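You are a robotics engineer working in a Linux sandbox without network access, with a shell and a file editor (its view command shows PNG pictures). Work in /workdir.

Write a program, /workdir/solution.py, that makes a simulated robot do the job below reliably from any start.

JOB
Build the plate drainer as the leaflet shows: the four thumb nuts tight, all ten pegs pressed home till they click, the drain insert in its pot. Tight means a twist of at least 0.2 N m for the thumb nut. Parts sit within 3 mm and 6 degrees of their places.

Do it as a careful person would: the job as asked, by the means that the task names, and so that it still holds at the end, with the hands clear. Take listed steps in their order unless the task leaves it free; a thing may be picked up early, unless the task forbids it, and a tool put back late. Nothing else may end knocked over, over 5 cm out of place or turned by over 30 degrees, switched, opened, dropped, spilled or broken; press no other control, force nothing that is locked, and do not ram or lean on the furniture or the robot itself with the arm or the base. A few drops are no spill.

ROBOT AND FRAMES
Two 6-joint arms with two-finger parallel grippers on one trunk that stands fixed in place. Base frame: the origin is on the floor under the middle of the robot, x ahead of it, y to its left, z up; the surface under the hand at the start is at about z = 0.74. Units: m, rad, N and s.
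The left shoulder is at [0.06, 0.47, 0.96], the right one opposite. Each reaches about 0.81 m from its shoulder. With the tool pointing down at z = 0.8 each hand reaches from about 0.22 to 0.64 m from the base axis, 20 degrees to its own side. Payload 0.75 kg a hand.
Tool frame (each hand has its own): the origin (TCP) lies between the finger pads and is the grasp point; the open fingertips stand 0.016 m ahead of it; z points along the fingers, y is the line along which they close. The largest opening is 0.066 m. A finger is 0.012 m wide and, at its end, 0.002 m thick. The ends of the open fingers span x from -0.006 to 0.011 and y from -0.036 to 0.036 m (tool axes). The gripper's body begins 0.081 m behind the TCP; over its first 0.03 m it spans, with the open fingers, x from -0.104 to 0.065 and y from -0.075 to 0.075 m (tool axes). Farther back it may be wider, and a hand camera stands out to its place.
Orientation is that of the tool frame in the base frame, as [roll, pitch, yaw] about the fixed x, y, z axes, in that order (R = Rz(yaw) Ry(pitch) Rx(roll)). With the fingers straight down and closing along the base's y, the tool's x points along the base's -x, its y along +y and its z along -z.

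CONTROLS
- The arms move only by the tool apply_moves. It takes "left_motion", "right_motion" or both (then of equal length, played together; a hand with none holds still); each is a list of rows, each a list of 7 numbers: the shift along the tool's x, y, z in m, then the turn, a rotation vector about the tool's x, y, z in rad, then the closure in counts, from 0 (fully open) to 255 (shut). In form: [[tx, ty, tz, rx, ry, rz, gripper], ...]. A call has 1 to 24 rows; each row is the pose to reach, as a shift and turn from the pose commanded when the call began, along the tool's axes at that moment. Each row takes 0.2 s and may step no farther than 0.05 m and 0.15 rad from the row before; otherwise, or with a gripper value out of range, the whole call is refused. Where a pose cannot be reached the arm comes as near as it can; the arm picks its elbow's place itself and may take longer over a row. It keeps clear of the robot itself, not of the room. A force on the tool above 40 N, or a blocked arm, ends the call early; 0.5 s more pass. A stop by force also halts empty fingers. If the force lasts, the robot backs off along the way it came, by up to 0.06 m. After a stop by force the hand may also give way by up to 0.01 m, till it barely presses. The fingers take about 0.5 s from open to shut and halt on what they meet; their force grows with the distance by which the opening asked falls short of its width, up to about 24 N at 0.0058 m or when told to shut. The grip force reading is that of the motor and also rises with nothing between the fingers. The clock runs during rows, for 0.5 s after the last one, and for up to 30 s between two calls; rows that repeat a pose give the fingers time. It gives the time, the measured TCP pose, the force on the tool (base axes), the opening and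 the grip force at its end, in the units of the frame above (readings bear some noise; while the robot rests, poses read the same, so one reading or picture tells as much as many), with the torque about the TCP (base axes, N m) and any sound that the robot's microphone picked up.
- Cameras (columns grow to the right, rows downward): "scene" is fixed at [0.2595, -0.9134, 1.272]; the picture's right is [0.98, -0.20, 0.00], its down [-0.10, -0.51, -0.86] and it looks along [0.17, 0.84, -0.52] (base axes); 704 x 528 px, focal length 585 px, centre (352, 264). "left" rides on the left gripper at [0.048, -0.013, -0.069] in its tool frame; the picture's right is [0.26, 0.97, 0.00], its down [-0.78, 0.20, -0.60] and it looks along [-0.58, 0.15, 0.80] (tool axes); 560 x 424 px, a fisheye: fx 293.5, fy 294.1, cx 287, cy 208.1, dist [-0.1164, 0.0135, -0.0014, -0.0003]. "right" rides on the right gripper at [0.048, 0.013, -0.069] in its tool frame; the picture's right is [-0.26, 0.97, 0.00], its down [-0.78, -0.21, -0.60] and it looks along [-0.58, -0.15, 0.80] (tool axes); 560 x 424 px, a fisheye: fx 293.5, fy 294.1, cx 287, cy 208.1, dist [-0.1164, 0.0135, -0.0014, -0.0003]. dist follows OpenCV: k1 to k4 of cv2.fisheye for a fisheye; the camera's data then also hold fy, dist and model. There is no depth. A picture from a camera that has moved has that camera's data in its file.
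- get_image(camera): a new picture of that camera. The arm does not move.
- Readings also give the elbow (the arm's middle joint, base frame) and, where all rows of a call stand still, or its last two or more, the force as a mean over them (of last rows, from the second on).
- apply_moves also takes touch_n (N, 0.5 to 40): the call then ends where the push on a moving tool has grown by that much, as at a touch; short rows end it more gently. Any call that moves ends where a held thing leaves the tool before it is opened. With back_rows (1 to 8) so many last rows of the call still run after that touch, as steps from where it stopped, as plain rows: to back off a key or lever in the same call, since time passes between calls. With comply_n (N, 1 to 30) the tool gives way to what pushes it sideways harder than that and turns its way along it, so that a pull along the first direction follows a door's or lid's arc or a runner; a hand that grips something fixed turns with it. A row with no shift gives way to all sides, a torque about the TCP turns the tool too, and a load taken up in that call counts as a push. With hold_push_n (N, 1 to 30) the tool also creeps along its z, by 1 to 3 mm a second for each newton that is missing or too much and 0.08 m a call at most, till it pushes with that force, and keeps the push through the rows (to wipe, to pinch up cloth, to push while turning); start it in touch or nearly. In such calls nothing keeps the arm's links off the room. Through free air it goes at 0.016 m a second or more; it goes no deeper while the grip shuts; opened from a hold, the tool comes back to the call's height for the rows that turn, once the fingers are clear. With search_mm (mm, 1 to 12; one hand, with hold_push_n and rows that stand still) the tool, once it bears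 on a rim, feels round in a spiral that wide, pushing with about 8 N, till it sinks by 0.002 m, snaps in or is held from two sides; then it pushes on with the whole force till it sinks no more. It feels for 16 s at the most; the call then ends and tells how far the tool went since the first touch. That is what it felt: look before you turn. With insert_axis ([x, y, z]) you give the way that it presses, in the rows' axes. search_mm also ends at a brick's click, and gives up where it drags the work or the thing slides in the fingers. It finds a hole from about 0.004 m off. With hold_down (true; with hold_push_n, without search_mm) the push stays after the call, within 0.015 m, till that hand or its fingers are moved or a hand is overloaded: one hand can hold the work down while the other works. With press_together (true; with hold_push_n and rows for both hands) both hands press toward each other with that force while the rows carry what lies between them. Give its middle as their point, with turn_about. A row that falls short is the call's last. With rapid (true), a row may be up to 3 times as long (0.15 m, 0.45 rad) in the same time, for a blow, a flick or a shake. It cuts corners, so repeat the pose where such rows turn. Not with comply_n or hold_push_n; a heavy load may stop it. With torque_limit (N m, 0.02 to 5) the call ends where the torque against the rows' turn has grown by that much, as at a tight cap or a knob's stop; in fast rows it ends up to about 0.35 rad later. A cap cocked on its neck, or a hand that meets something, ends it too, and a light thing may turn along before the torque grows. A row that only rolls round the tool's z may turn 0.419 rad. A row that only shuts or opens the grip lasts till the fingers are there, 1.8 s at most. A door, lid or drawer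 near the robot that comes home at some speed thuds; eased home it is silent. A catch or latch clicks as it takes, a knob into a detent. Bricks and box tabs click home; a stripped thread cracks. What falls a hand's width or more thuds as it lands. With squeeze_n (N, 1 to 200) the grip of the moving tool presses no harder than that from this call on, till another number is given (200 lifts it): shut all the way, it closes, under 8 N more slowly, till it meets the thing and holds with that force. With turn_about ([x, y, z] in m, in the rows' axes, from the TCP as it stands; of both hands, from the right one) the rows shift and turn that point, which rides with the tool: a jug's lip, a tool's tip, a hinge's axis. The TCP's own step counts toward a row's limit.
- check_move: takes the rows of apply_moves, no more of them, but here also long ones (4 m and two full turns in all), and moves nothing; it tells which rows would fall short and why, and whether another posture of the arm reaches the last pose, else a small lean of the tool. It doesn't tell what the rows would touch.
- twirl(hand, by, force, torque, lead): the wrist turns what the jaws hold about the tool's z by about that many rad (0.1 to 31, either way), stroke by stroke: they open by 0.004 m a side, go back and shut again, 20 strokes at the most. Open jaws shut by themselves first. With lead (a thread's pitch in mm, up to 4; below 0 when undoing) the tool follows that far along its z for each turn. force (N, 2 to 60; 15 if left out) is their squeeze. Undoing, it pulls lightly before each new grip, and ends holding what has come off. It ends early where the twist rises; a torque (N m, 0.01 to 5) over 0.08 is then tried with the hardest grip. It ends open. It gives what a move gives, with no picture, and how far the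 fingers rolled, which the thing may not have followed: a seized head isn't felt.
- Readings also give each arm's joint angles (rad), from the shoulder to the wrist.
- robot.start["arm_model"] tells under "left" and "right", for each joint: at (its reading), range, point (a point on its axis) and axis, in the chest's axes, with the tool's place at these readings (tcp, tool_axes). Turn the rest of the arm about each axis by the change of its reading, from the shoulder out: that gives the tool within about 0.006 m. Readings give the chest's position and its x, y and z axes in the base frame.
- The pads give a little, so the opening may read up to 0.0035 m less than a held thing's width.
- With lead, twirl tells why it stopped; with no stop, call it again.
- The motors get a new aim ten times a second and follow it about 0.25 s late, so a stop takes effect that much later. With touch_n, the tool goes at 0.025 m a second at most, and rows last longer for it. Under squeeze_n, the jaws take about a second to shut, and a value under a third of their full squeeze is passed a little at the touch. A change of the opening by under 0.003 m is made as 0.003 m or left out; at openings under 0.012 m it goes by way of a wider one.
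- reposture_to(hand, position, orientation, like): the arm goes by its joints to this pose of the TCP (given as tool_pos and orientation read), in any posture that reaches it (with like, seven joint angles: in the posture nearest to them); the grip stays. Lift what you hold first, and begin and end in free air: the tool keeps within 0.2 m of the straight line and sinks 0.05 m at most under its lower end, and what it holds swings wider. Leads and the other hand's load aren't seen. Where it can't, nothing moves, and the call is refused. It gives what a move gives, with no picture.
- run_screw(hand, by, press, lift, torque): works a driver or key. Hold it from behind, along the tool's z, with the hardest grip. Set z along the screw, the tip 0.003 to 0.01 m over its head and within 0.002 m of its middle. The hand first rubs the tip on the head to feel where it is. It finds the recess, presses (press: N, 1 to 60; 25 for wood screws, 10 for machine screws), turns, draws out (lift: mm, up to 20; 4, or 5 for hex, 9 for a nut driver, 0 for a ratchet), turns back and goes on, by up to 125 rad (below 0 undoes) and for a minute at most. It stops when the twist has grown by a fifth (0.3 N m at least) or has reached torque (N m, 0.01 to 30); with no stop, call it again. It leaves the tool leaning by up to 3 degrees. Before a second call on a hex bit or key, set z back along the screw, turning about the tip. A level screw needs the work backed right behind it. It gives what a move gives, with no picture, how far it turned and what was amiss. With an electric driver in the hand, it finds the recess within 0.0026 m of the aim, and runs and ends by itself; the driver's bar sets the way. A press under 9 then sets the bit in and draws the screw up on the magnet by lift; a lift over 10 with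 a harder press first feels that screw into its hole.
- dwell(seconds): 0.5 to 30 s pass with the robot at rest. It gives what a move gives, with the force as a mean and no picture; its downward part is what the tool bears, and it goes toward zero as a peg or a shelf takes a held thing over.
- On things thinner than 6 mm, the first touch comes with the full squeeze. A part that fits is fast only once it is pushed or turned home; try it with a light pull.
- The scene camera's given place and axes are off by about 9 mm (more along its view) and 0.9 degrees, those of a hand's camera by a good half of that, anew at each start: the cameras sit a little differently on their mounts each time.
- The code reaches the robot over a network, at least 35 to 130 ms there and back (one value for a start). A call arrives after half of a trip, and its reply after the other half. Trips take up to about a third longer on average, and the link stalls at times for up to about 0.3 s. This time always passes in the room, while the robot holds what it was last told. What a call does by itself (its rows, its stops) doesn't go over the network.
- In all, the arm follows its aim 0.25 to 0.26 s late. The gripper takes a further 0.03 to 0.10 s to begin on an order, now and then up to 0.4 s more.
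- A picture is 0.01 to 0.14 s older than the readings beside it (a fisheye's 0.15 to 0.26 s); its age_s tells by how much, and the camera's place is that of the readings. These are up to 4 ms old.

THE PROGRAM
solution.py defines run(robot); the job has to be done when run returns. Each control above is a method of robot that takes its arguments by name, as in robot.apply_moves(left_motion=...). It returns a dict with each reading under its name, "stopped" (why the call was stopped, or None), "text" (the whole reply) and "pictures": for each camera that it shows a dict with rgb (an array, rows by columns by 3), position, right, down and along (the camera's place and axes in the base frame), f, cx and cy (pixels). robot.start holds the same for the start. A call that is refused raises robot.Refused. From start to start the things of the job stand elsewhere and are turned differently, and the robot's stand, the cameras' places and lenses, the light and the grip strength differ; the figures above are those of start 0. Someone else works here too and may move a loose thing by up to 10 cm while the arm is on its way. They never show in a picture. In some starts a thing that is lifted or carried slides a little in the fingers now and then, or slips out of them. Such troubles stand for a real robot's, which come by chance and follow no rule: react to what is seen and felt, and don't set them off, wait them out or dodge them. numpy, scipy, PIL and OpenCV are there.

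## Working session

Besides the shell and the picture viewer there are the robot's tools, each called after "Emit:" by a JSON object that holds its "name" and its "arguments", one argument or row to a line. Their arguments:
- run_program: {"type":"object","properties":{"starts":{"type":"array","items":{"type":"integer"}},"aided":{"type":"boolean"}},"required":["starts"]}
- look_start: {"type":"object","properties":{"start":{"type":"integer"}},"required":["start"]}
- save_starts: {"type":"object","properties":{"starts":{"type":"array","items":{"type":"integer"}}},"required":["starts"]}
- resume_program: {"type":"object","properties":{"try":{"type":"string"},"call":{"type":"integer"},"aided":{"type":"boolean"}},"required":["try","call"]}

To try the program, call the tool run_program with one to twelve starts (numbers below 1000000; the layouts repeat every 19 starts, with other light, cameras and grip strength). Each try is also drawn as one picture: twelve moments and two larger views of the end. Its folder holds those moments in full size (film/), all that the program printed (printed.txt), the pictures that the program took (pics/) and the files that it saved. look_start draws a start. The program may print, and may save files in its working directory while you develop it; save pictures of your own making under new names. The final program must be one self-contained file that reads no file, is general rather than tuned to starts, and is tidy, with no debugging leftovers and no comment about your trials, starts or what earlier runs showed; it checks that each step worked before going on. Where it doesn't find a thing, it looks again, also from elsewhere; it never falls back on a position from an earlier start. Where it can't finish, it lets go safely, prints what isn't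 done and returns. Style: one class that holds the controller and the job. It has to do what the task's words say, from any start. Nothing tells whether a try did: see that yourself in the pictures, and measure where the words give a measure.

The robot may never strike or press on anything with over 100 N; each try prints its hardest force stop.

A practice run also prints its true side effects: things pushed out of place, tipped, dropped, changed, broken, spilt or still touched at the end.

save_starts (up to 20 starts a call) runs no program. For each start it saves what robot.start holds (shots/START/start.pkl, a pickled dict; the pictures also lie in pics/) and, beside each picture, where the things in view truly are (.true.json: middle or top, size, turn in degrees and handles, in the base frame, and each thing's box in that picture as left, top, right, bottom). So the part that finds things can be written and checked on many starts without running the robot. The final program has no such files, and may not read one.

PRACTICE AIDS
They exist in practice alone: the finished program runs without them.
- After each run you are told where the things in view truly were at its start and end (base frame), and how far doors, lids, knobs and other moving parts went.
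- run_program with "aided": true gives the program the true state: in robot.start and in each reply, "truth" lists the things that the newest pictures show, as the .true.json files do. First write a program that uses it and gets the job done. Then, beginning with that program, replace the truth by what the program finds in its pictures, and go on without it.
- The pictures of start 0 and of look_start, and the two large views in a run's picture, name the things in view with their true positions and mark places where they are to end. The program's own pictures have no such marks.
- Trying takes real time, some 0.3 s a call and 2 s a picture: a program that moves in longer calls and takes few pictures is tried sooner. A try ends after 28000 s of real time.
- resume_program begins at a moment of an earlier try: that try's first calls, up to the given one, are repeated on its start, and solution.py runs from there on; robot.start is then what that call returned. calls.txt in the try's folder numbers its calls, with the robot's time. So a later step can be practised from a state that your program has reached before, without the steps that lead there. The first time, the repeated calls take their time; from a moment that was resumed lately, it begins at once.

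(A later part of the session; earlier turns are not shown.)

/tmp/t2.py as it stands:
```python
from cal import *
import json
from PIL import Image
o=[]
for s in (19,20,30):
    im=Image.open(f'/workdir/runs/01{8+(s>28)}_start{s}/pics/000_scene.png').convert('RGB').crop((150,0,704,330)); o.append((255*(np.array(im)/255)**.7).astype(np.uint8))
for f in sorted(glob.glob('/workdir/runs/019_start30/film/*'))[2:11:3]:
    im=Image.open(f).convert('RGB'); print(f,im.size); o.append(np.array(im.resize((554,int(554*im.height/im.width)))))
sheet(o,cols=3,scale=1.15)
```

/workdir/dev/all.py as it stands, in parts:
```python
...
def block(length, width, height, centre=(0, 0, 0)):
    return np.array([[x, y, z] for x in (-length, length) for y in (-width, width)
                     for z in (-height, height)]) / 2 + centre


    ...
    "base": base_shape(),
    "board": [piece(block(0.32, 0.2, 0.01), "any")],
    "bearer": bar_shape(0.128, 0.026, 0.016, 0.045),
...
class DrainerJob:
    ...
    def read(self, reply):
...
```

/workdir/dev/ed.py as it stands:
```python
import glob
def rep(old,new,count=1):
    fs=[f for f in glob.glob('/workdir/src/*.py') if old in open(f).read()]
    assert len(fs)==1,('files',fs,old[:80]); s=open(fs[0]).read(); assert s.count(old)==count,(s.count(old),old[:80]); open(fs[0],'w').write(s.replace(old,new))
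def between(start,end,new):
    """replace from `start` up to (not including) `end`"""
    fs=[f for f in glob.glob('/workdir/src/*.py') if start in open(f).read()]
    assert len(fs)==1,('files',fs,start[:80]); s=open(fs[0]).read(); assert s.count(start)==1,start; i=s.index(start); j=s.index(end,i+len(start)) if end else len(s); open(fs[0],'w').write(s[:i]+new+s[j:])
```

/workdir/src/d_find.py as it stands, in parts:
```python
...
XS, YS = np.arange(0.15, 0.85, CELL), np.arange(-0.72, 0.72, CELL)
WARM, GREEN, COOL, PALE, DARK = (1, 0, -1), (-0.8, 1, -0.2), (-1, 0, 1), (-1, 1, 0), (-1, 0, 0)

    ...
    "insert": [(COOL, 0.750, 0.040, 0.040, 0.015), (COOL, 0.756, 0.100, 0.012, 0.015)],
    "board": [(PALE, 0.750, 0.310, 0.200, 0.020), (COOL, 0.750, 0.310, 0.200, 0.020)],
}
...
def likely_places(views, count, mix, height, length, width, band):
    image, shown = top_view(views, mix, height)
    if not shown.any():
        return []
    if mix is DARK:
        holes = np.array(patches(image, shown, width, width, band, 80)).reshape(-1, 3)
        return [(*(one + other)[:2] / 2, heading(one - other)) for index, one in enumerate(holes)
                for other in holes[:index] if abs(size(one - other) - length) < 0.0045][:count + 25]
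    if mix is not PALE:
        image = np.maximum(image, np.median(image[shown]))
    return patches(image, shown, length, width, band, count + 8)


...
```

View /workdir/v/s.png

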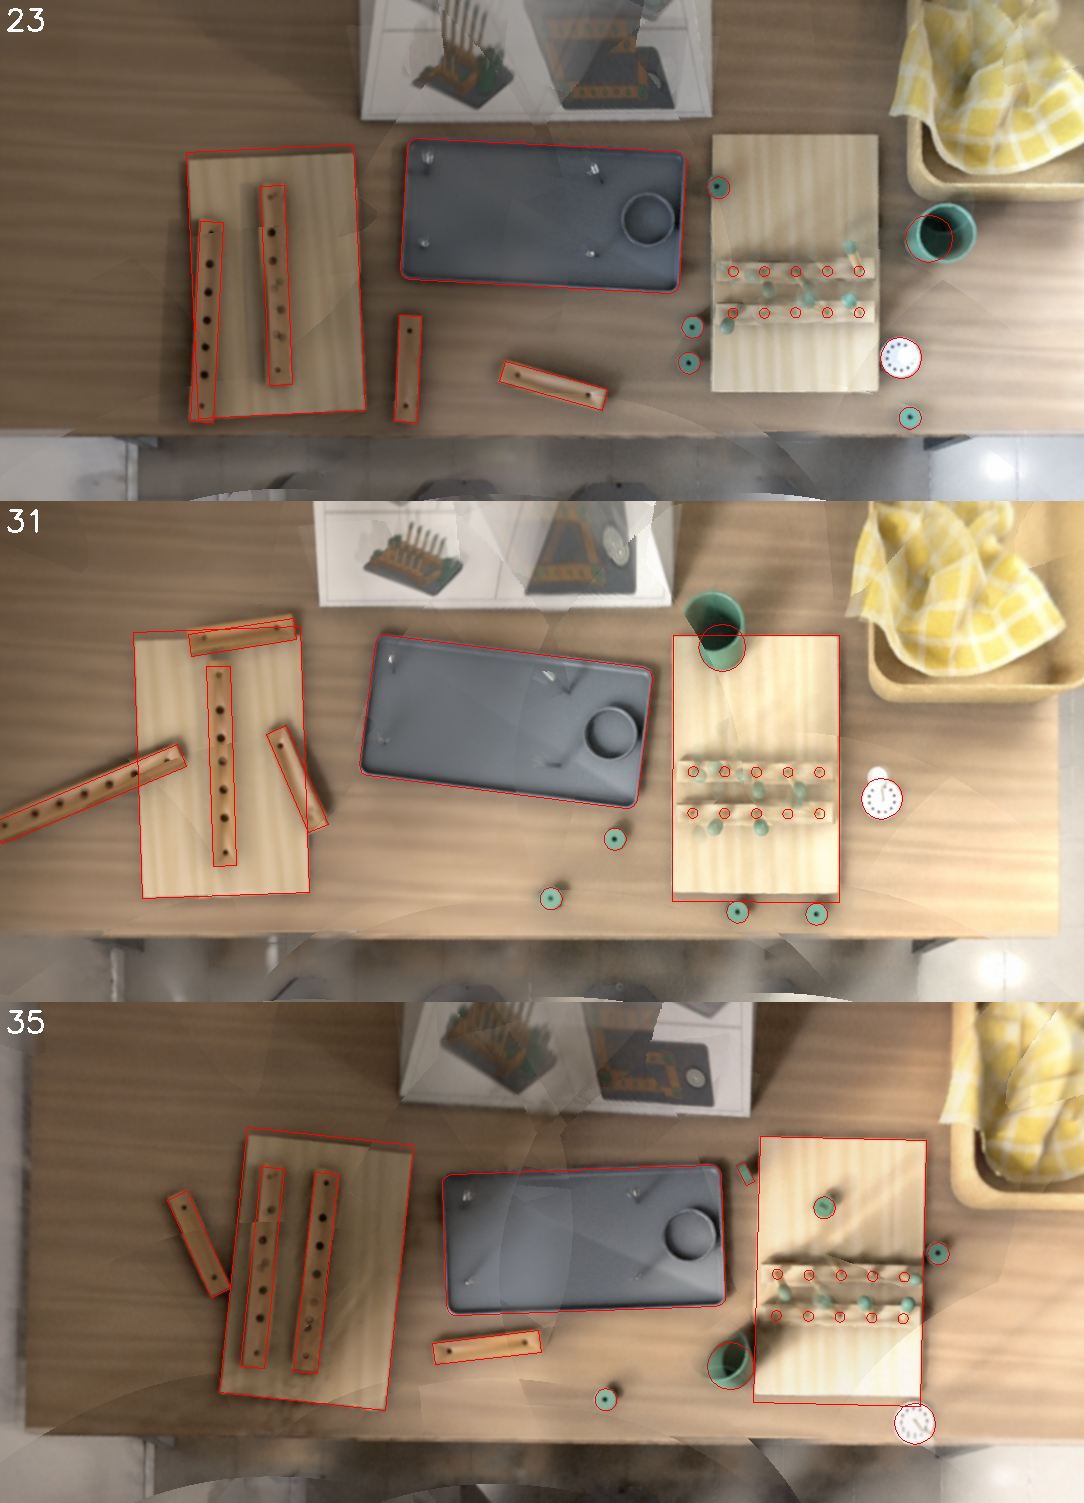

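```bash
cd /workdir && cat > dev/e1.py <<'E'
exec(open('/workdir/dev/ed.py').read())
rep('block(0.32, 0.2, 0.01)','block(0.31, 0.2, 0.01)')
rep('''    "board": [(PALE, 0.750, 0.310, 0.200, 0.020), (COOL, 0.750, 0.310, 0.200, 0.020)],''','''    "board": [(BRIGHT, 0.750, 0.310, 0.200, 0.020), (PALE, 0.750, 0.310, 0.200, 0.020)],''')
rep('''WARM, GREEN, COOL, PALE, DARK = (1, 0, -1), (-0.8, 1, -0.2), (-1, 0, 1), (-1, 1, 0), (-1, 0, 0)''','''WARM, GREEN, COOL, PALE = (1, 0, -1), (-0.8, 1, -0.2), (-1, 0, 1), (-1, 1, 0)
DARK, BRIGHT = (-1, 0, 0), (0, 0.3, 0)''')
rep('''    if mix is not PALE:''','''    if mix not in (PALE, BRIGHT):''')
E
python3 dev/e1.py && time ./py dev/t12.py board | cut -c1-300
```

```text
018_start19
  board | 0:A0.80 1:x0.33[0.75 0.03] 2:x0.34[ 0.7  -0.62] 3:B0.85 6:x0.32[ 0.59 -0.02] | 1:A0.86 2:x0.32[0.76 0.1 ] 3:B0.85 4:x0.36[ 0.71 -0.62] 6:x0.30[ 0.82 -0.15] 7:x0.36[ 0.29 -0.36] 9:x0.46[0.29 0.29]
018_start20
  board | 0:A0.81 1:x0.42[ 0.68 -0.56] 4:B0.91 6:x0.33[0.77 0.08] 8:x0.30[0.32 0.44] | 1:A0.80 2:x0.41[ 0.68 -0.57] 3:B0.91 4:x0.31[ 0.75 -0.08]
018_start21
  board | 0:A0.83 1:x0.88[0.47 0.27] 3:x0.37[ 0.72 -0.62] 5:x0.55[0.77 0.05] | 1:A0.83 2:x0.88[0.47 0.27] 3:x0.32[0.77 0.01] 4:x0.36[ 0.7  -0.61] 5:x0.50[ 0.82 -0.17]
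018_start22
  board | 0:A0.86 3:B0.91 6:x0.37[0.45 0.25] | 1:A0.86 2:x0.41[ 0.67 -0.51] 3:B0.89 4:x0.31[ 0.78 -0.  ] 5:x0.44[ 0.23 -0.25]
018_start23
  board | 0:A0.89 1:x0.87[ 0.49 -0.31] 3:x0.53[0.76 0.06] 5:x0.32[ 0.68 -0.61] | 1:x0.41[ 0.78 -0.06] 2:A0.89 4:x0.36[ 0.72 -0.56] 5:x0.41[0.76 0.13] 6:x0.34[0.27 0.31]
018_start24
  board | 0:A0.85 1:B0.84 2:x0.43[ 0.72 -0.59] 3:x0.65[ 0.78 -0.12] 6:x0.51[0.78 0.07] | 1:A0.85 3:B0.84 4:x0.30[ 0.77 -0.14] 5:x0.49[0.78 0.07] 6:x0.39[ 0.29 -0.35]
018_start25
  board | 0:A0.86 1:B0.81 2:x0.32[ 0.71 -0.56] 3:x0.58[0.78 0.05] | 1:A0.87 2:x0.31[ 0.72 -0.55] 3:x0.58[0.78 0.05] 4:B0.81 5:x0.46[ 0.28 -0.3 ]
018_start26
  board | 0:A0.86 1:x0.37[ 0.71 -0.61] 2:B0.78 | 1:A0.90 2:x0.58[0.78 0.02] 3:B0.78 4:x0.39[ 0.72 -0.6 ]
018_start27
  board | 0:A0.92 1:x0.34[0.79 0.04] 2:x0.36[ 0.71 -0.62] 3:B0.82 | 1:A0.95 2:x0.45[0.79 0.02] 3:B0.82 4:x0.31[ 0.67 -0.58] 6:x0.39[ 0.27 -0.36] 7:x0.50[ 0.17 -0.03]
018_start28
  board | 0:A0.84 1:B0.80 2:x0.53[0.76 0.08] 5:x0.38[ 0.7  -0.57] 8:x0.31[ 0.83 -0.25] | 1:A0.86 2:x0.53[0.76 0.08] 3:B0.80 4:x0.34[ 0.74 -0.53] 5:x0.41[ 0.82 -0.1 ] 7:x0.39[0.27 0.31]
019_start29
  board | 0:A0.87 1:x0.31[0.81 0.07] 2:B0.89 6:x0.34[ 0.78 -0.26] | 1:A0.82 2:B0.89 3:x0.45[0.79 0.05] 4:x0.34[ 0.73 -0.53]
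019_start30
  board | 0:A0.95 1:B0.79 2:x0.33[0.79 0.1 ] 3:x0.36[ 0.77 -0.51] | 1:A0.93 3:x0.35[ 0.77 -0.51] 4:B0.79 5:x0.33[ 0.81 -0.22]
019_start31
  board | 0:A0.93 1:B0.91 3:x0.32[ 0.72 -0.55] 8:x0.32[ 0.81 -0.22] | 1:A0.93 2:B0.91 3:x0.35[ 0.77 -0.03] 4:x0.33[ 0.74 -0.48] 5:x0.57[0.78 0.17] 6:x0.44[ 0.28 -0.26] 7:x0.30[ 0.73 -0.62]
019_start33
  board | 0:A0.90 1:x0.49[0.49 0.38] 3:x0.34[ 0.75 -0.54] | 1:A0.92 2:x0.32[ 0.81 -0.04] 3:B0.83 4:x0.37[ 0.76 -0.53]
019_start34
  board | 0:A0.73 1:B0.87 2:x0.36[ 0.71 -0.61] 3:x0.33[0.77 0.06] 5:x0.44[ 0.29 -0.36] | 1:A0.73 2:x0.61[ 0.79 -0.12] 3:B0.87 4:x0.32[ 0.73 -0.57] 5:x0.35[0.76 0.08] 7:x0.41[ 0.29 -0.36]
019_start35
  board | 1:A0.85 5:x0.37[ 0.8  -0.12] | 1:A0.89 3:x0.60[ 0.78 -0.12] 5:B0.68
019_start36
  board | 0:A0.89 1:x0.39[ 0.66 -0.52] 2:B0.80 3:x0.31[0.81 0.16] | 1:A0.89 2:x0.57[0.78 0.13] 3:B0.80 4:x0.35[ 0.72 -0.52]
019_start37
  board | 0:A0.76 1:x0.30[0.79 0.05] 2:B0.91 3:x0.46[ 0.72 -0.61] 6:x0.31[ 0.8  -0.32] 9:x0.32[0.55 0.52] | 1:A0.79 2:x0.67[ 0.78 -0.  ] 3:x0.33[ 0.72 -0.61] 5:B0.89 6:x0.43[ 0.29 -0.36]
039_start38
  board | 0:A0.85 1:x0.36[ 0.71 -0.62] 2:x0.55[0.77 0.1 ] 3:B0.89 9:x0.36[ 0.29 -0.35] | 1:A0.85 2:B0.89 3:x0.69[ 0.78 -0.11] 4:x0.34[ 0.71 -0.61] 5:x0.56[0.77 0.1 ] 6:x0.43[ 0.29 -0.36]
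039_start40
  board | 0:x0.56[ 0.63 -0.36] 1:B0.83 6:x0.36[ 0.7  -0.62] | 0:A0.80 2:x0.47[ 0.77 -0.12] 3:B0.83 4:x0.34[ 0.66 -0.64] 7:x0.33[ 0.29 -0.36]
039_start41
  board | 0:A0.88 1:B0.86 2:x0.38[ 0.67 -0.49] 6:x0.31[ 0.73 -0.21] | 1:A0.91 2:B0.86 7:x0.45[ 0.23 -0.26]
039_start42
  board | 0:B0.75 1:A0.76 8:x0.31[ 0.81 -0.05] | 1:A0.81 3:x0.60[0.76 0.07] 4:B0.75 5:x0.49[ 0.82 -0.11]
real	1m42.107s
user	3m17.790s
sys	0m0.967s
```

```bash
cd /workdir && cat dev/t2.py; ./py dev/t2.py 039_start38 039_start41 039_start42 2>&1 | cut -c1-220 | head -60; dev/sm 039
```

```text
exec(open('/workdir/dev/rp.py').read())
for run in sys.argv[1:]:
    D=rundata(run); last=None; o=''
    seat={}
    import re
    for l in open(glob.glob('runs/'+run+'*')[0]+'/log.txt'):
        if l.startswith('CHECKPOINT'): ck=int(l.split()[1])
        if l.startswith('> install'): seat[ck]=l[10:].strip()
    for L in D['looks']:
        if 'things' not in L: continue
        p=[t[1] for t in L['things'] if t[0]=='base'][0]; v=np.r_[p[:2,3]*1000,np.degrees(heading(p[:,0]))]
        while seat and min(seat)<L['n']: o+='\n[%s] '%seat.pop(min(seat))
        if last is None or size(v[:2]-last[:2])>2.5 or abs(v[2]-last[2])>1: o+='#%d(%.0f,%.0f,%.1f) '%(L['n'],*v); last=v
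    print(run,o)
039_start38 #44(521,-40,-96.4) #70(380,-16,-90.0) 
[right bearer] #73(383,-15,-90.3) 
[left bearer] 
[far rail] 
[near rail] 
[far right nut] #179(380,-18,-87.9) #185(382,-17,-90.0) #191(379,-19,-88.0) #198(381,-18,-89.6) #211(379,-19,-88.0) 
[near right nut] #224(380,-18,-90.9) #246(377,-16,-88.4) #252(380,-18,-91.0) #264(375,-16,-88.6) #277(375,-19,-90.4) 
[far left nut] #293(376,-22,-91.8) #336(375,-19,-92.0) #349(378,-17,-92.1) #361(381,-16,-91.8) #367(380,-14,-92.8) 
[near left nut] #424(381,-11,-93.8) #436(384,-10,-93.2) #449(386,-7,-94.6) #455(389,-6,-94.5) #472(388,-4,-96.2) 
[peg 1 of the far row] 
[peg 2 of the far row] 
[peg 3 of the far row] 
[peg 4 of the far row] 
[peg 5 of the far row] 
[peg 1 of the near row] 
[peg 2 of the near row] 
[peg 3 of the near row] 
[peg 4 of the near row] 
[peg 5 of the near row] 
[pot] 
[insert] 
039_start41 #44(497,74,-86.2) #110(380,20,-90.0) 
[right bearer] 
[left bearer] 
[far rail] 
[near rail] 
[far right nut] #257(377,17,-88.8) #271(376,20,-90.7) #277(372,19,-89.5) #290(371,22,-92.3) #301(367,20,-90.8) 
[near right nut] #304(367,21,-94.4) #325(364,24,-91.7) #331(362,25,-92.9) #343(361,24,-96.0) #350(358,27,-94.3) #370(357,25,-97.3) 
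[far left nut] #403(355,26,-98.3) #445(356,26,-97.1) #451(362,28,-96.0) #457(365,27,-95.2) #469(363,30,-96.9) #476(367,29,-95.2) 
[near left nut] #491(359,33,-98.6) #545(366,34,-95.0) #551(367,38,-95.6) #557(362,40,-97.9) #563(367,43,-97.1) #569(369,46,-96.7) #576(372,49,-96.7) #586(361,49,-101.0) #620(361,51,-98.3) 
[peg 1 of the far row] #625(357,51,-99.5) 
[peg 2 of the far row] 
[peg 3 of the far row] 
[peg 4 of the far row] 
[peg 5 of the far row] 
[peg 1 of the near row] 
[peg 2 of the near row] 
[peg 3 of the near row] 
039_start42 #44(541,-0,-93.1) #107(380,-16,-90.0) 
[right bearer] #111(383,-14,-90.5) 
[left bearer] 
[far rail] 
[near rail] 
[far right nut] #205(382,-17,-90.3) #211(380,-20,-89.0) #217(381,-19,-91.0) #223(379,-20,-89.4) #243(380,-21,-91.4) #263(378,-22,-90.2) 
[near right nut] #265(379,-22,-92.1) #283(377,-18,-91.5) #290(378,-19,-93.3) #321(380,-16,-93.2) 
== 039_start38
[42] bring_base: RESTAGE R0.00 d 58s | [70] right bearer: R0.00+ 33s | [90] left bearer: L-0.26+ 31s | [110] far rail: L-0.26-+ 33s | [134] near rail: L0.00-+ 33s | [157] far right nut: R0.00+.......t. 116s | [221] near right nut: R0.00+.......t. 119s | [291] far left nut: RESTAGE R0.26 L0.00 ASIDE L0.00+.......t. 164s | [390] near left nut: RESTAGE R0.80 L0.00+.......t. 140s | [472] pf1: R-0.52+<snap> 60s | [509] pf2: R-0.52-+ !standing SEARCH<snap> 89s | [561] pf3: R-0.52+<snap> 53s | [595] pf4: R-0.26+<snap> 44s | [627] pf5: R-0.26-+<snap> 42s | [658] pn1: R-0.52+<snap> 51s | [690] pn2: R-0.52-+<snap> 69s | [735] pn3: R-0.26-+<snap> 53s | [772] pn4: R-0.26+<snap> 42s | [803] pn5: R0.00+<snap> 39s | [830] pot: R-0.26+ 28s | [848] insert: R0.00 LU ASIDE R0.00 LU ASIDE R0.00 LU ASIDE R0.00 LU ASIDE R0.00 LU ASIDE R0.00 LU ASIDE R0.00 LU ASIDE R0.00 LU ASIDE R0.00 LU ASIDE R0.00+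 !standing SEARCH 508s
== 039_start40
 TRACE 33s
== 039_start41
[42] bring_base: RESTAGE R0.00 RESTAGE R-0.26 RESTAGE L0.52 RESTAGE R0.00 d 133s | [110] right bearer: L0.52+ 38s | [134] left bearer: L0.00+ 29s | [153] far rail: L-0.26{161  (left hand): the held thing left the tool; } SEARCH L-0.26+ 61s | [188] near rail: L0.00+ 28s | [207] far right nut: R0.00 ASIDE R0.00 ASIDE R0.00+.......t. 144s | [301] near right nut: R0.00+.......t. 117s | [370] far left nut: RESTAGE R0.00 L0.00----+ !standing. SEARCH.......t. 190s | [487] near left nut: RESTAGE R0.00 L0.00-+ !standing. SEARCH...... !standing. SEARCH L0.00+t.tt. 225s | [620] pf1: R-0.87 LU ASIDE L-0.52---+<snap> 109s | [696] pf2: R-0.52+<snap> 54s | [729] pf3: R-0.52+<snap> 59s | [765] pf4: R-0.52+<snap> 50s | [794] pf5: R-0.26--+<snap> 53s | [834] pn1: R-0.52+<snap> 51s | [865] pn2: R-0.52-+<snap> 60s | [902] pn3: R-0.52-----+ !standing SEARCH R-0.52 LU ASIDE !sight_loose SEARCH R-0.52 LU ASIDE !sight_loose SEARCH RESTAGE SEARCH RESTAGE SEARCH RESTAGE SEARCH RESTAGE SEARCH RESTAGE SEARCH RESTAGE SEARCH RESTAGE SEARCH RESTAGE SEARCH RESTAGE SEARCH RESTAGE SEARCH 477s
== 039_start42
[42] bring_base: RESTAGE R0.00 RESTAGE R-0.26 RESTAGE R-0.26 RESTAGE L0.00 d 130s | [107] right bearer: R0.00+ 33s | [127] left bearer: L0.00+ 34s | [148] far rail: L-0.26-+ 32s | [172] near rail: L0.00+ 25s | [189] far right nut: R0.00+.......tt. 123s | [263] near right nut: R0.00+ !standing. SEARCH 218s
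```

```bash
cd /workdir && dev/lg 039_start42 'install near right nut' 48 190; dev/lg 039_start41 'install far left nut' 110 170 | sed -n 22,110p
```

```text
> install near right nut
> pick nut@(363.3,-325.4,755.4) l0 right a0.00 r0.0 o44 c0.0
#264 427.6 R16 (363.7,-324.8,810.6) s0.342 q-0.09 F[1,1,3] Tz-0.02 w66.0 e(0.4,0.6,0.7) 022202
- sight_loose nut@(363.3,-325.4,755.4) l0 = None [1 fits s0.75 n85 d(-0.8,0.6,-0.2) r(-0.2,0.2,0.8)]
#266 428.9 R3 (362.9,-324.5,797.8) s0.341 q-0.08 F[2,1,4] Tz0.03 w42.9 e(0.3,0.3,0.2) 222101
#267 430.3 R4 (362.6,-324.9,767.4) s0.338 q-0.09 F[2,2,3] Tz0.07 w42.9 e(-0.0,-0.0,-0.3) 122001
#268 431.1 R1 (362.0,-325.2,767.1) s0.338 q-0.09 F[-2,-1,0] Tz0.00 w25.7
#269 432.7 R5 (361.7,-325.3,791.3) s0.339 q-0.09 F[-2,-1,-5] Tz-0.03 w25.7 e(-0.4,-0.1,-0.8) 100121
> fit_in right near right nut
#270 436.0 R13 (331.2,-87.7,830.7) s0.475 q-0.08 F[-5,-8,1] Tz-0.04 w25.7 e(0.3,-0.7,-0.2) 220122
> line_up right near right nut (330.9,-87.1,798.9)l0 None
#271 437.4 R4 (330.5,-87.0,818.2) s0.474 q-0.08 F[1,3,3] Tz0.04 w25.7 e(-0.4,0.0,0.3) 222101
- sight_held right False = True [1 fits s0.71 n95 d(0.1,0.4,-0.7) r(1.4,-17.5,-1.1)]
- sight_base  = (377.8,-20.3,740.0)l0 [1 fits s0.83 n288 d(-0.8,2.0,0.0) r(-0.9,1.0,1.1)]
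- aim near right nut = (330.3,-85.5,789.2)l0 [5 fits s0.83 n288 d(-0.8,2.0,0.0) r(-0.9,1.0,1.1)]
> enter right near right nut (330.4,-86.2,800.4)l0 0 0
#273 438.5 R2 (332.5,-84.3,818.2) s0.473 q-0.07 F[1,0,-2] Tz-0.00 w25.7
#274 439.5 R2 (332.5,-83.5,818.2) s0.474 q-0.08 F[3,3,-1] Tz-0.04 w25.7
#275 440.9 R4 (330.5,-86.4,806.5) s0.474 q-0.08 F[0,-2,5] Tz0.05 w25.7
> lodge right near right nut (330.4,-86.2,800.4)l0
#276 443.2 R8 (330.3,-87.3,802.4) s0.474 q2.84 F[-1,-2,1] Tz-0.05 w23.8
> screw nut@(330.3,-85.5,792.0) l0 near right nut
#277 444.5 R1 (330.1,-87.5,802.5) s0.474 q2.84 F[-1,-3,-1] Tz0.02 w45.5
#278 447.9 R14 (330.3,-87.3,802.7) s0.475 q-2.84 F[0,0,-2] Tz0.01 w45.5
- sight_base  = (377.2,-17.9,739.8)l0 [1 fits s0.77 n254 d(-0.4,3.3,-0.2) r(-0.5,-0.8,13.7)]
- aim near right nut = (330.7,-82.4,787.7)l0 [5 fits s0.77 n254 d(-0.4,3.3,-0.2) r(-0.5,-0.8,13.7)]
#280 449.7 R5 (330.5,-87.3,832.1) s0.478 q-2.84 F[-1,-2,-5] Tz-0.04 w45.5 e(0.2,-0.0,-0.6) 100121
- standing right nut@(330.3,-85.5,792.0) l0 near right nut = ASTRAY 
> search nut [ 0.3308 -0.0825  0.792 ]
#281 454.4 R20 (331.6,-82.6,870.1) s0.467 q-0.55 F[7,8,-1] Tz-0.03 w65.7
#282 459.0 R20 (331.1,-82.0,900.8) s0.455 q1.48 F[6,8,0] Tz-0.07 w65.7 e(0.3,0.5,0.8) 202002
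#284 463.4 R18 (331.0,-82.6,900.6) s0.455 q-0.02 F[0,0,2] Tz0.06 w65.7 e(0.2,-0.0,0.6) 121110
#286 467.7 R18 (331.4,-82.2,899.7) s0.456 q-1.52 F[-3,-6,0] Tz-0.03 w65.7 e(0.6,0.3,-0.3) 120120
- sight_base  = (378.0,-18.5,740.5)l0 
#288 474.2 R20 (368.6,-130.1,901.0) s0.442 q0.63 F[6,8,-2] Tz-0.01 w65.7
#289 477.0 R11 (379.9,-149.5,900.8) s0.436 q1.48 F[6,8,0] Tz-0.07 w65.7 e(0.9,0.5,0.8) 002102
#291 481.4 R18 (379.4,-149.7,901.1) s0.436 q-0.02 F[2,1,-1] Tz0.04 w65.7 e(0.4,0.3,1.1) 211020
#293 485.7 R18 (379.6,-150.0,901.0) s0.436 q-1.52 F[4,3,2] Tz0.03 w65.7 e(0.6,-0.0,1.0) 112110
- sight_base  = (378.0,-18.1,740.0)l0 
#295 494.3 R20 (495.6,-148.4,903.5) s0.523 q0.64 F[-7,-6,0] Tz0.02 w65.7
#296 497.1 R11 (537.3,-157.5,899.6) s0.549 q1.48 F[-11,-8,-2] Tz-0.05 w65.7 e(0.2,0.3,-0.4) 020222
#298 501.4 R18 (537.3,-158.0,901.3) s0.548 q-0.02 F[7,5,-2] Tz0.05 w65.7 e(0.2,-0.2,1.3) 102100
#300 505.8 R18 (537.2,-157.2,899.4) s0.549 q-1.53 F[-9,-6,0] Tz0.00 w65.7 e(0.1,0.6,-0.6) 120220
- sight_base  = (378.9,-17.8,740.2)l0 
#302 514.0 R20 (291.6,-420.6,1020.9) s0.354 q0.19 F[7,2,2] Tz0.02 w65.7
#303 515.4 R3 (291.0,-421.2,1020.3) s0.353 q0.19 F[6,1,3] Tz-0.00 w65.7 e(1.0,-1.2,0.3) 002102
#304 516.2 rep L0 (287.7,421.6,1022.3) s0.349 q-0.27 F[2,1,1] Tz-0.00 w40.6
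#305 521.0 L20 (378.1,150.8,905.7) s0.436 q1.46 F[-5,5,0] Tz0.01 w65.7
#387 629.0 L20 (399.2,113.3,908.8) s0.515 q1.44 F[-7,8,0] Tz-0.03 w65.7
#388 631.8 L10 (350.9,4.7,807.4) s0.551 q1.99 F[0,-1,3] Tz-0.01 w65.7 e(-0.4,0.2,-0.4) 022102
- sight_loose nut@(351.3,4.5,753.3) l0 = None [1 fits s0.59 n86 d(0.3,0.2,0.5) r(-1.0,1.2,0.8)]
#390 633.1 L3 (351.0,5.9,796.3) s0.549 q1.99 F[0,0,3] Tz-0.03 w43.7 e(-0.7,1.1,0.1) 222001
#391 634.6 L4 (351.5,5.4,767.0) s0.548 q1.99 F[1,-3,3] Tz0.03 w43.7 e(-0.1,0.6,0.7) 122101
#392 635.4 L1 (351.5,5.6,766.9) s0.548 q1.99 F[-1,1,-1] Tz-0.00 w23.9
#393 637.0 L5 (351.5,5.8,791.3) s0.549 q1.99 F[-2,2,-5] Tz-0.03 w23.9 e(-0.0,0.2,-0.6) 100121
> fit_in left far left nut
#394 641.7 L20 (420.8,158.0,832.5) s0.481 q-0.04 F[9,-8,-2] Tz-0.01 w23.9
#395 643.1 L4 (420.7,158.4,832.5) s0.481 q-0.04 F[8,-8,-2] Tz0.04 w23.9 e(-0.1,0.1,0.4) 202100
> line_up left far left nut (420.8,158.3,800.1)l0 None
#396 644.5 L4 (420.7,158.6,819.2) s0.480 q-0.05 F[1,-1,3] Tz0.00 w23.9 e(-0.2,0.4,0.1) 122101
- sight_held left False = True [5 fits s0.74 n90 d(1.1,0.2,5.9) r(-0.8,109.3,-0.6)]
- sight_base  = (354.6,25.2,739.6)l0 [1 fits s0.87 n53 d(-1.3,1.0,-0.4) r(-0.2,0.2,1.6)]
- aim far left nut = (419.8,160.1,784.7)l0 [5 fits s0.87 n53 d(-1.3,1.0,-0.4) r(-0.2,0.2,1.6)]
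> enter left far left nut (420.6,159.3,803.7)l0 0 0
#398 645.8 L2 (422.1,156.9,819.0) s0.480 q-0.04 F[4,-3,-1] Tz0.02 w23.9
#399 646.8 L2 (422.2,157.4,819.0) s0.480 q-0.05 F[-3,1,-2] Tz-0.01 w23.9
#400 648.2 L4 (421.0,159.0,811.5) s0.480 q-0.05 F[0,1,10] Tz-0.03 w23.9
#401 649.4 L3 (422.4,158.1,818.1) s0.480 q-0.05 F[1,-1,-5] Tz0.01 w23.9
> line_up left far left nut (420.6,159.3,803.7)l0 (421.0,159.0,811.5)l0
#402 650.6 L3 (422.0,159.0,823.4) s0.479 q-0.04 F[9,-7,-4] Tz-0.09 w23.9 e(1.4,-0.3,0.7) 102122
- sight_held left False = True [1 fits s0.68 n91 d(-0.2,-0.1,-0.6) r(2.2,-22.0,0.0)]
- sight_base  = (355.3,25.3,739.8)l0 [1 fits s0.88 n54 d(0.5,-0.8,-0.2) r(0.6,-0.1,-0.6)]
- aim far left nut = (420.6,160.0,784.9)l0 [5 fits s0.88 n54 d(0.5,-0.8,-0.2) r(0.6,-0.1,-0.6)]
> enter left far left nut (421.2,159.5,803.5)l0 0 0
#404 651.7 L2 (423.4,157.5,823.6) s0.479 q-0.05 F[0,0,0] Tz0.00 w23.9
#405 652.7 L2 (423.6,157.4,823.7) s0.479 q-0.04 F[-1,1,-1] Tz0.00 w23.9
#406 654.3 L5 (421.0,158.9,811.6) s0.480 q-0.04 F[-8,6,9] Tz0.04 w23.9
#407 655.5 L3 (422.1,158.3,817.7) s0.480 q-0.05 F[0,0,-5] Tz-0.00 w23.9
> line_up left far left nut (421.2,159.5,803.5)l0 (421.0,158.9,811.6)l0
#408 656.7 L3 (421.8,159.5,823.8) s0.480 q-0.04 F[-2,2,-5] Tz-0.01 w23.9 e(0.6,0.0,1.3) 200122
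- sight_held left False = True [1 fits s0.70 n90 d(0.0,-0.0,-0.0) r(1.3,-20.5,-0.4)]
- sight_base  = (355.3,25.3,739.7)l0 [1 fits s0.88 n53 d(-0.1,-0.8,-0.3) r(0.5,0.0,1.0)]
- aim far left nut = (420.3,160.2,784.8)l0 [5 fits s0.88 n53 d(-0.1,-0.8,-0.3) r(0.5,0.0,1.0)]
> enter left far left nut (420.9,159.6,803.6)l0 -0.0007 0
#410 657.9 L2 (424.6,157.6,824.3) s0.480 q-0.04 F[2,-1,-1] Tz0.03 w23.9
#411 658.9 L2 (424.6,157.6,824.4) s0.480 q-0.04 F[1,0,-2] Tz0.03 w23.9
#412 659.9 L2 (424.3,157.4,824.4) s0.480 q-0.04 F[5,-4,-1] Tz0.03 w23.9
#413 660.9 L2 (424.2,157.5,824.4) s0.481 q-0.04 F[4,-3,-1] Tz-0.00 w23.9
#414 661.9 L2 (422.7,158.3,824.5) s0.480 q-0.04 F[-3,2,-2] Tz0.01 w23.9
#415 663.5 L5 (420.2,160.1,811.5) s0.480 q-0.04 F[-2,2,8] Tz0.01 w23.9
#416 664.8 L3 (421.1,158.7,818.4) s0.481 q-0.04 F[1,-2,-4] Tz0.01 w23.9
> line_up left far left nut (420.9,159.6,803.6)l0 (420.2,160.1,811.5)l0
#417 666.0 L3 (422.5,158.9,823.1) s0.481 q-0.04 F[9,-8,-3] Tz-0.02 w23.9 e(1.5,-0.7,0.5) 102102
- sight_held left False = True [1 fits s0.72 n91 d(-0.3,0.0,0.1) r(1.1,-32.4,-0.4)]
- sight_base  = (354.9,26.0,739.6)l0 [1 fits s0.89 n52 d(-0.3,-0.2,-0.4) r(0.5,0.0,4.9)]
- aim far left nut = (419.2,161.0,786.8)l0 [5 fits s0.89 n52 d(-0.3,-0.2,-0.4) r(0.5,0.0,4.9)]
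> enter left far left nut (420.4,160.3,803.5)l0 0.0007 0
#419 667.2 L2 (424.0,157.9,823.3) s0.480 q-0.04 F[-2,1,0] Tz0.01 w23.9
#420 668.8 L5 (422.7,159.1,814.6) s0.480 q-0.04 F[-3,3,11] Tz0.01 w23.9
#421 669.8 L2 (423.1,158.7,817.2) s0.481 q-0.04 F[-2,2,-5] Tz-0.00 w23.9
> line_up left far left nut (420.4,160.3,803.5)l0 (422.7,159.1,814.6)l0
#422 671.0 L3 (421.7,159.8,823.0) s0.480 q-0.04 F[9,-8,-3] Tz0.00 w23.9 e(1.3,-0.5,0.5) 102001
- sight_held left False = True [1 fits s0.74 n91 d(-0.1,0.1,0.1) r(1.1,-17.2,-0.8)]
- sight_base  = (354.8,26.1,739.7)l0 [1 fits s0.90 n52 d(0.2,-0.7,-0.3) r(0.6,-0.0,0.5)]
- aim far left nut = (419.5,161.2,784.9)l0 [5 fits s0.90 n52 d(0.2,-0.7,-0.3) r(0.6,-0.0,0.5)]
> enter left far left nut (418.7,161.1,806.6)l0 0 0.0007
#424 672.5 L4 (419.0,161.3,811.7) s0.480 q-0.04 F[-2,1,5] Tz0.01 w23.9
> lodge left far left nut (418.7,161.1,806.6)l0
#425 675.2 L8 (419.7,160.9,811.3) s0.480 q2.84 F[2,-3,7] Tz-0.05 w23.9
> screw nut@(419.5,161.2,792.0) l0 far left nut
#426 676.0 L1 (419.3,160.8,810.7) s0.480 q2.84 F[-3,2,-2] Tz-0.03 w46.0
#427 679.4 L14 (419.5,160.6,811.2) s0.480 q-2.84 F[2,-2,0] Tz0.02 w46.0
- sight_base  = None [3 fits s0.93 n51 d(9.9,-5.4,-0.1) r(-0.4,-0.6,78.6)]
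- aim far left nut = None [7 fits s0.93 n51 d(9.9,-5.4,-0.1) r(-0.4,-0.6,78.6)]
#429 681.4 L5 (419.2,161.0,840.8) s0.485 q-2.84 F[0,1,-6] Tz-0.02 w46.0 e(-0.3,0.4,-0.4) 100121
- standing left nut@(419.5,161.2,792.0) l0 far left nut = ASTRAY 
> search nut [0.4195 0.1612 0.792 ]
#430 686.1 L20 (420.6,158.8,874.2) s0.470 q-0.55 F[8,-7,-2] Tz-0.05 w65.9
#431 690.7 L20 (421.0,160.9,901.1) s0.455 q1.50 F[9,-7,0] Tz-0.06 w65.9 e(1.5,-0.3,1.1) 202102
#433 695.0 L18 (418.9,161.0,901.6) s0.455 q0.00 F[-1,1,-1] Tz0.02 w65.9 e(-0.6,-0.2,1.6) 111020
#435 699.4 L18 (420.2,160.7,898.5) s0.455 q-1.50 F[0,0,3] Tz0.01 w65.9 e(0.7,-0.5,-1.5) 122100
- sight_base  = (355.6,26.7,739.4)l0 
> screw nut@(418.5,161.5,792.5) l0 far left nut
#437 701.6 L1 (419.9,160.6,898.7) s0.455 q-1.50 F[-5,4,-3] Tz-0.04 w46.0
#438 703.1 L4 (420.9,160.5,899.4) s0.455 q-2.84 F[1,0,0] Tz0.03 w46.0
- sight_base  = (356.7,25.1,740.6)l0 [1 fits s0.89 n166 d(1.0,-1.7,0.6) r(-0.5,1.0,9.4)]
- aim far left nut = (418.2,161.0,787.9)l0 [5 fits s0.89 n166 d(1.0,-1.7,0.6) r(-0.5,1.0,9.4)]
- standing left nut@(418.5,161.5,792.5) l0 far left nut = 0.004461 
#440 706.3 L12 (418.3,164.8,798.7) s0.472 q-2.84 F[-9,7,1] Tz-0.02 w46.0 e(0.1,1.4,-0.6) 220122
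#441 707.1 L1 (417.9,164.1,798.6) s0.472 q-2.84 F[-2,1,0] Tz-0.02 w25.1
#442 710.5 L14 (418.7,165.1,798.3) s0.472 q2.84 F[0,1,0] Tz-0.07 w24.9
#443 711.3 L1 (418.8,165.1,798.4) s0.472 q2.84 F[-1,2,-1] Tz0.03 w46.0
#444 714.7 L14 (418.5,164.6,799.1) s0.473 q-2.84 F[-2,3,-1] Tz-0.01 w46.0
- sight_base  = (360.3,26.5,740.3)l0 [1 fits s0.65 n64 d(4.2,0.9,0.3) r(0.2,-0.2,10.0)]
- aim far left nut = (421.3,164.2,787.3)l0 [5 fits s0.81 n167 d(54.3,35.2,30.9) r(2.8,-1.0,18.3)]
- standing left nut@(418.3,161.0,792.4) l0 far left nut = 0.0045 
#446 715.9 L2 (421.6,165.7,798.3) s0.474 q-2.83 F[-8,7,1] Tz0.01 w46.0 e(0.5,-0.2,-0.4) 220112
```

```bash
cd /workdir && dev/lg 039_start41 '^ *#57[5-9]' 75 170
```

```text
#575 945.8 L14 (343.8,198.1,798.2) s0.394 q-2.85 F[0,0,0] Tz-0.02 w45.8
- sight_base  = None [2 fits s0.93 n56 d(-7.3,0.3,0.2) r(-1.2,0.6,-54.2)]
- aim near left nut = None [6 fits s0.93 n56 d(-7.3,0.3,0.2) r(-1.2,0.6,-54.2)]
#577 947.8 L5 (343.3,198.3,828.2) s0.398 q-2.85 F[-1,0,-6] Tz-0.03 w45.8 e(-0.5,0.2,-0.0) 100121
- standing left nut@(343.3,194.2,788.4) l0 near left nut = ASTRAY 
> search nut [0.3433 0.1942 0.7884]
#578 952.5 L20 (343.6,194.8,867.9) s0.389 q-0.54 F[7,-7,-2] Tz-0.00 w65.7
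#579 957.1 L20 (342.3,193.6,900.8) s0.380 q1.50 F[8,-7,-2] Tz-0.04 w65.7 e(-0.9,-0.6,0.8) 002002
#581 961.5 L18 (343.2,195.0,899.5) s0.380 q-0.00 F[-6,4,-1] Tz0.05 w65.7 e(-0.0,0.8,-0.5) 220210
#583 965.8 L18 (342.7,193.9,900.0) s0.381 q-1.50 F[2,-2,-1] Tz0.04 w65.7 e(-0.5,-0.3,-0.0) 111010
- sight_base  = (361.1,49.3,739.7)l0 
> pick nut@(344.0,197.5,786.5) l0 left a0.00 r0.0 o44 c2.3
#585 971.6 L18 (344.0,198.8,840.8) s0.400 q0.02 F[0,0,2] Tz0.00 w65.7 e(-0.0,1.4,-0.2) 222102
- sight_loose nut@(344.0,197.5,786.5) l0 = None [1 fits s0.82 n86 d(-0.3,0.4,0.7) r(0.8,-0.7,1.6)]
#587 972.9 L3 (343.7,198.5,829.6) s0.399 q0.01 F[2,-1,4] Tz-0.01 w43.7 e(-0.1,0.6,-0.1) 022100
#588 974.3 L4 (343.4,198.6,799.8) s0.394 q0.02 F[2,-2,4] Tz0.01 w43.7 e(-0.4,0.7,0.1) 122101
#589 975.6 L1 (343.2,198.8,799.5) s0.394 q0.02 F[2,-2,0] Tz0.01 w23.9
#590 977.2 L5 (340.4,200.4,817.3) s0.396 q0.02 F[-1,0,-12] Tz-0.03 w23.9 e(-2.8,1.7,-7.2) 100121
> fit_in left near left nut
#591 979.3 L7 (339.5,200.5,824.2) s0.398 q-0.04 F[-1,0,-12] Tz0.07 w23.9 e(-3.7,2.5,-7.1) 100120
> line_up left near left nut (343.2,198.0,799.3)l0 None
#592 980.5 L3 (342.1,201.4,814.7) s0.395 q-0.05 F[1,1,1] Tz0.03 w23.9 e(-1.1,3.5,-3.6) 222100
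- sight_held left False = True [1 fits s0.75 n92 d(0.1,0.1,0.4) r(-0.5,9.8,-0.2)]
- sight_base  = (359.5,50.7,740.2)l0 [1 fits s0.75 n91 d(-1.6,1.4,0.2) r(-0.3,0.1,7.6)]
- aim near left nut = (341.3,198.5,787.2)l0 [5 fits s0.75 n91 d(-1.6,1.4,0.2) r(-0.3,0.1,7.6)]
> enter left near left nut (340.5,199.1,799.9)l0 0 0
#594 981.7 L2 (342.8,201.1,814.2) s0.394 q-0.05 F[0,3,-3] Tz-0.03 w23.9
#595 982.7 L2 (343.4,198.2,813.4) s0.394 q-0.05 F[3,0,-3] Tz-0.01 w23.9
#596 983.7 L2 (343.0,198.0,813.2) s0.394 q-0.05 F[3,0,-2] Tz0.01 w23.9
#597 984.7 L2 (342.4,198.0,813.2) s0.393 q-0.05 F[3,0,-4] Tz-0.05 w23.9
#598 985.7 L2 (341.9,197.9,813.0) s0.393 q-0.05 F[4,0,-3] Tz-0.04 w23.9
#599 987.1 L4 (337.9,199.9,801.0) s0.393 q-0.05 F[0,-2,-2] Tz-0.01 w23.9
> lodge left near left nut (340.5,199.1,799.9)l0
#600 989.3 L8 (338.5,200.4,800.0) s0.393 q1.38 F[-2,2,0] Tz0.19 w23.9 STOP stopped in row 5 (left hand): the torque grew by the amount asked; the commanded pose is now th
> tighten left
#601 990.3 L2 (338.5,200.4,800.1) s0.393 q1.42 F[3,-2,-5] Tz-0.29 w23.9 e(0.0,0.0,0.1) 111112
#602 991.3 L2 (338.4,200.4,800.1) s0.393 q1.47 F[4,-3,-6] Tz-0.30 w23.9 e(-0.1,0.0,0.0) 111112
#603 992.5 L2 (338.4,200.3,800.2) s0.393 q1.51 F[-1,2,-5] Tz-0.36 w23.9 e(-0.0,-0.1,0.1) 111112
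> screw nut@(341.3,198.5,792.0) l0 near left nut
#604 993.9 L1 (338.4,199.8,800.4) s0.393 q1.49 F[4,-4,-4] Tz-0.01 w46.0
#605 996.6 L11 (338.7,199.4,801.1) s0.393 q-2.84 F[1,0,-4] Tz0.02 w46.0
- sight_base  = (360.8,51.1,739.8)l0 [1 fits s0.82 n71 d(1.3,0.4,-0.2) r(1.3,-0.5,38.0)]
- aim near left nut = (337.0,198.5,786.1)l0 [5 fits s0.82 n71 d(1.3,0.4,-0.2) r(1.3,-0.5,38.0)]
- standing left nut@(341.3,198.5,792.0) l0 near left nut = 0.001558 
#607 997.9 L2 (338.8,199.2,797.5) s0.389 q-2.85 F[6,-6,-2] Tz0.02 w46.0 e(1.6,-1.1,0.9) 212002
#608 998.9 L2 (337.2,198.9,797.0) s0.388 q-2.86 F[4,-4,-4] Tz-0.01 w46.0 e(0.0,-1.4,0.4) 012112
#609 1000.2 L1 (337.1,199.0,797.1) s0.388 q-2.86 F[3,-3,0] Tz0.19 w25.8
#610 1001.2 L21 (337.3,199.0,797.2) s0.388 q-2.81 F[0,1,0] Tz0.24 w25.6 STOP stopped in row 3 (left hand): the torque grew by the amount asked; the commanded pose is now 
> tighten left
#611 1002.2 L2 (337.3,199.0,797.2) s0.388 q-2.76 F[1,-1,0] Tz-0.22 w25.5 e(0.0,0.0,0.0) 111112
#612 1003.2 L2 (337.1,198.7,797.3) s0.388 q-2.69 F[0,-2,0] Tz-0.02 w25.1 e(-0.2,-0.3,0.1) 111112
#613 1004.2 L2 (336.6,198.2,797.2) s0.388 q-2.63 F[1,-2,0] Tz-0.06 w24.5 e(-0.5,-0.5,-0.1) 111112
#614 1005.4 L21 (336.6,198.2,797.2) s0.388 q-2.42 F[0,0,0] Tz0.30 w24.1 STOP stopped in row 3 (left hand): the torque grew by the amount asked; the commanded pose is now 
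> tighten left
#615 1006.4 L2 (336.6,198.2,797.3) s0.388 q-2.39 F[2,-2,0] Tz-0.34 w24.1 e(-0.0,0.0,0.1) 111112
#616 1007.4 L2 (336.6,198.2,797.3) s0.388 q-2.36 F[2,0,0] Tz-0.33 w24.1 e(-0.0,-0.0,0.0) 111112
#617 1008.7 L1 (337.1,197.6,797.7) s0.388 q-2.38 F[3,-4,-3] Tz-0.02 w40.1
#618 1009.5 rep L0 (337.2,197.4,797.8) s0.388 q-2.38 F[2,-2,-1] Tz0.00 w40.1
#619 1011.3 L6 (337.0,197.8,842.0) s0.395 q-2.38 F[0,1,-6] Tz-0.01 w40.1 e(-0.0,0.4,-0.8) 100121
- sight_base  = (356.7,51.3,739.5)l0 [1 fits s0.92 n79 d(-4.4,-0.1,-0.5) r(-1.1,0.9,-19.0)]
- aim near left nut = (335.9,198.8,786.6)l0 [5 fits s0.92 n79 d(-4.4,-0.1,-0.5) r(-1.1,0.9,-19.0)]
- standing left nut@(337.1,197.9,787.6) l0 near left nut = 0.002242 
CHECKPOINT 620 t 1011 wall 2086
> install peg 1 of the far row
> pick peg@(375.8,-217.4,792.7) l0 right a-0.87 r0.0 o30 c8.4
#621 1016.1 L19 (287.7,420.1,1020.1) s0.351 q-0.21 F[7,-2,3] Tz-0.03 w40.1 e(-2.3,0.1,0.1) 202022
#622 1016.9 rep R0 (287.0,-421.7,1021.3) s0.350 q0.21 F[0,-1,-2] Tz-0.01 w42.0
#623 1021.6 R20 (375.7,-217.8,881.2) s0.538 q2.67 F[-9,-11,2] Tz-0.05 w50.0
#624 1023.0 R4 (374.9,-217.1,868.2) s0.537 q2.68 F[4,3,2] Tz-0.02 w50.0 e(-0.8,0.6,-2.4) 222202
- sight_loose peg@(375.8,-217.4,792.7) l0 = None [1 fits s0.80 n69 d(0.8,1.0,0.1) r(-0.6,-0.1,-0.4)]
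#626 1024.2 R2 (376.7,-215.8,858.3) s0.538 q2.68 F[-8,-10,2] Tz-0.04 w30.0 e(0.2,0.9,-0.4) 120102
#627 1025.5 R4 (375.8,-216.2,828.0) s0.537 q2.71 F[1,2,3] Tz0.01 w30.0 e(-0.8,0.5,-0.7) 122202
#628 1026.9 R1 (375.7,-216.4,827.6) s0.537 q2.71 F[1,0,-1] Tz0.08 w10.6
#629 1028.9 R7 (375.3,-217.2,867.7) s0.538 q2.68 F[-2,-2,-4] Tz0.01 w10.6 e(-0.4,-0.8,0.1) 100020
> fit_in right peg 1 of the far row
```

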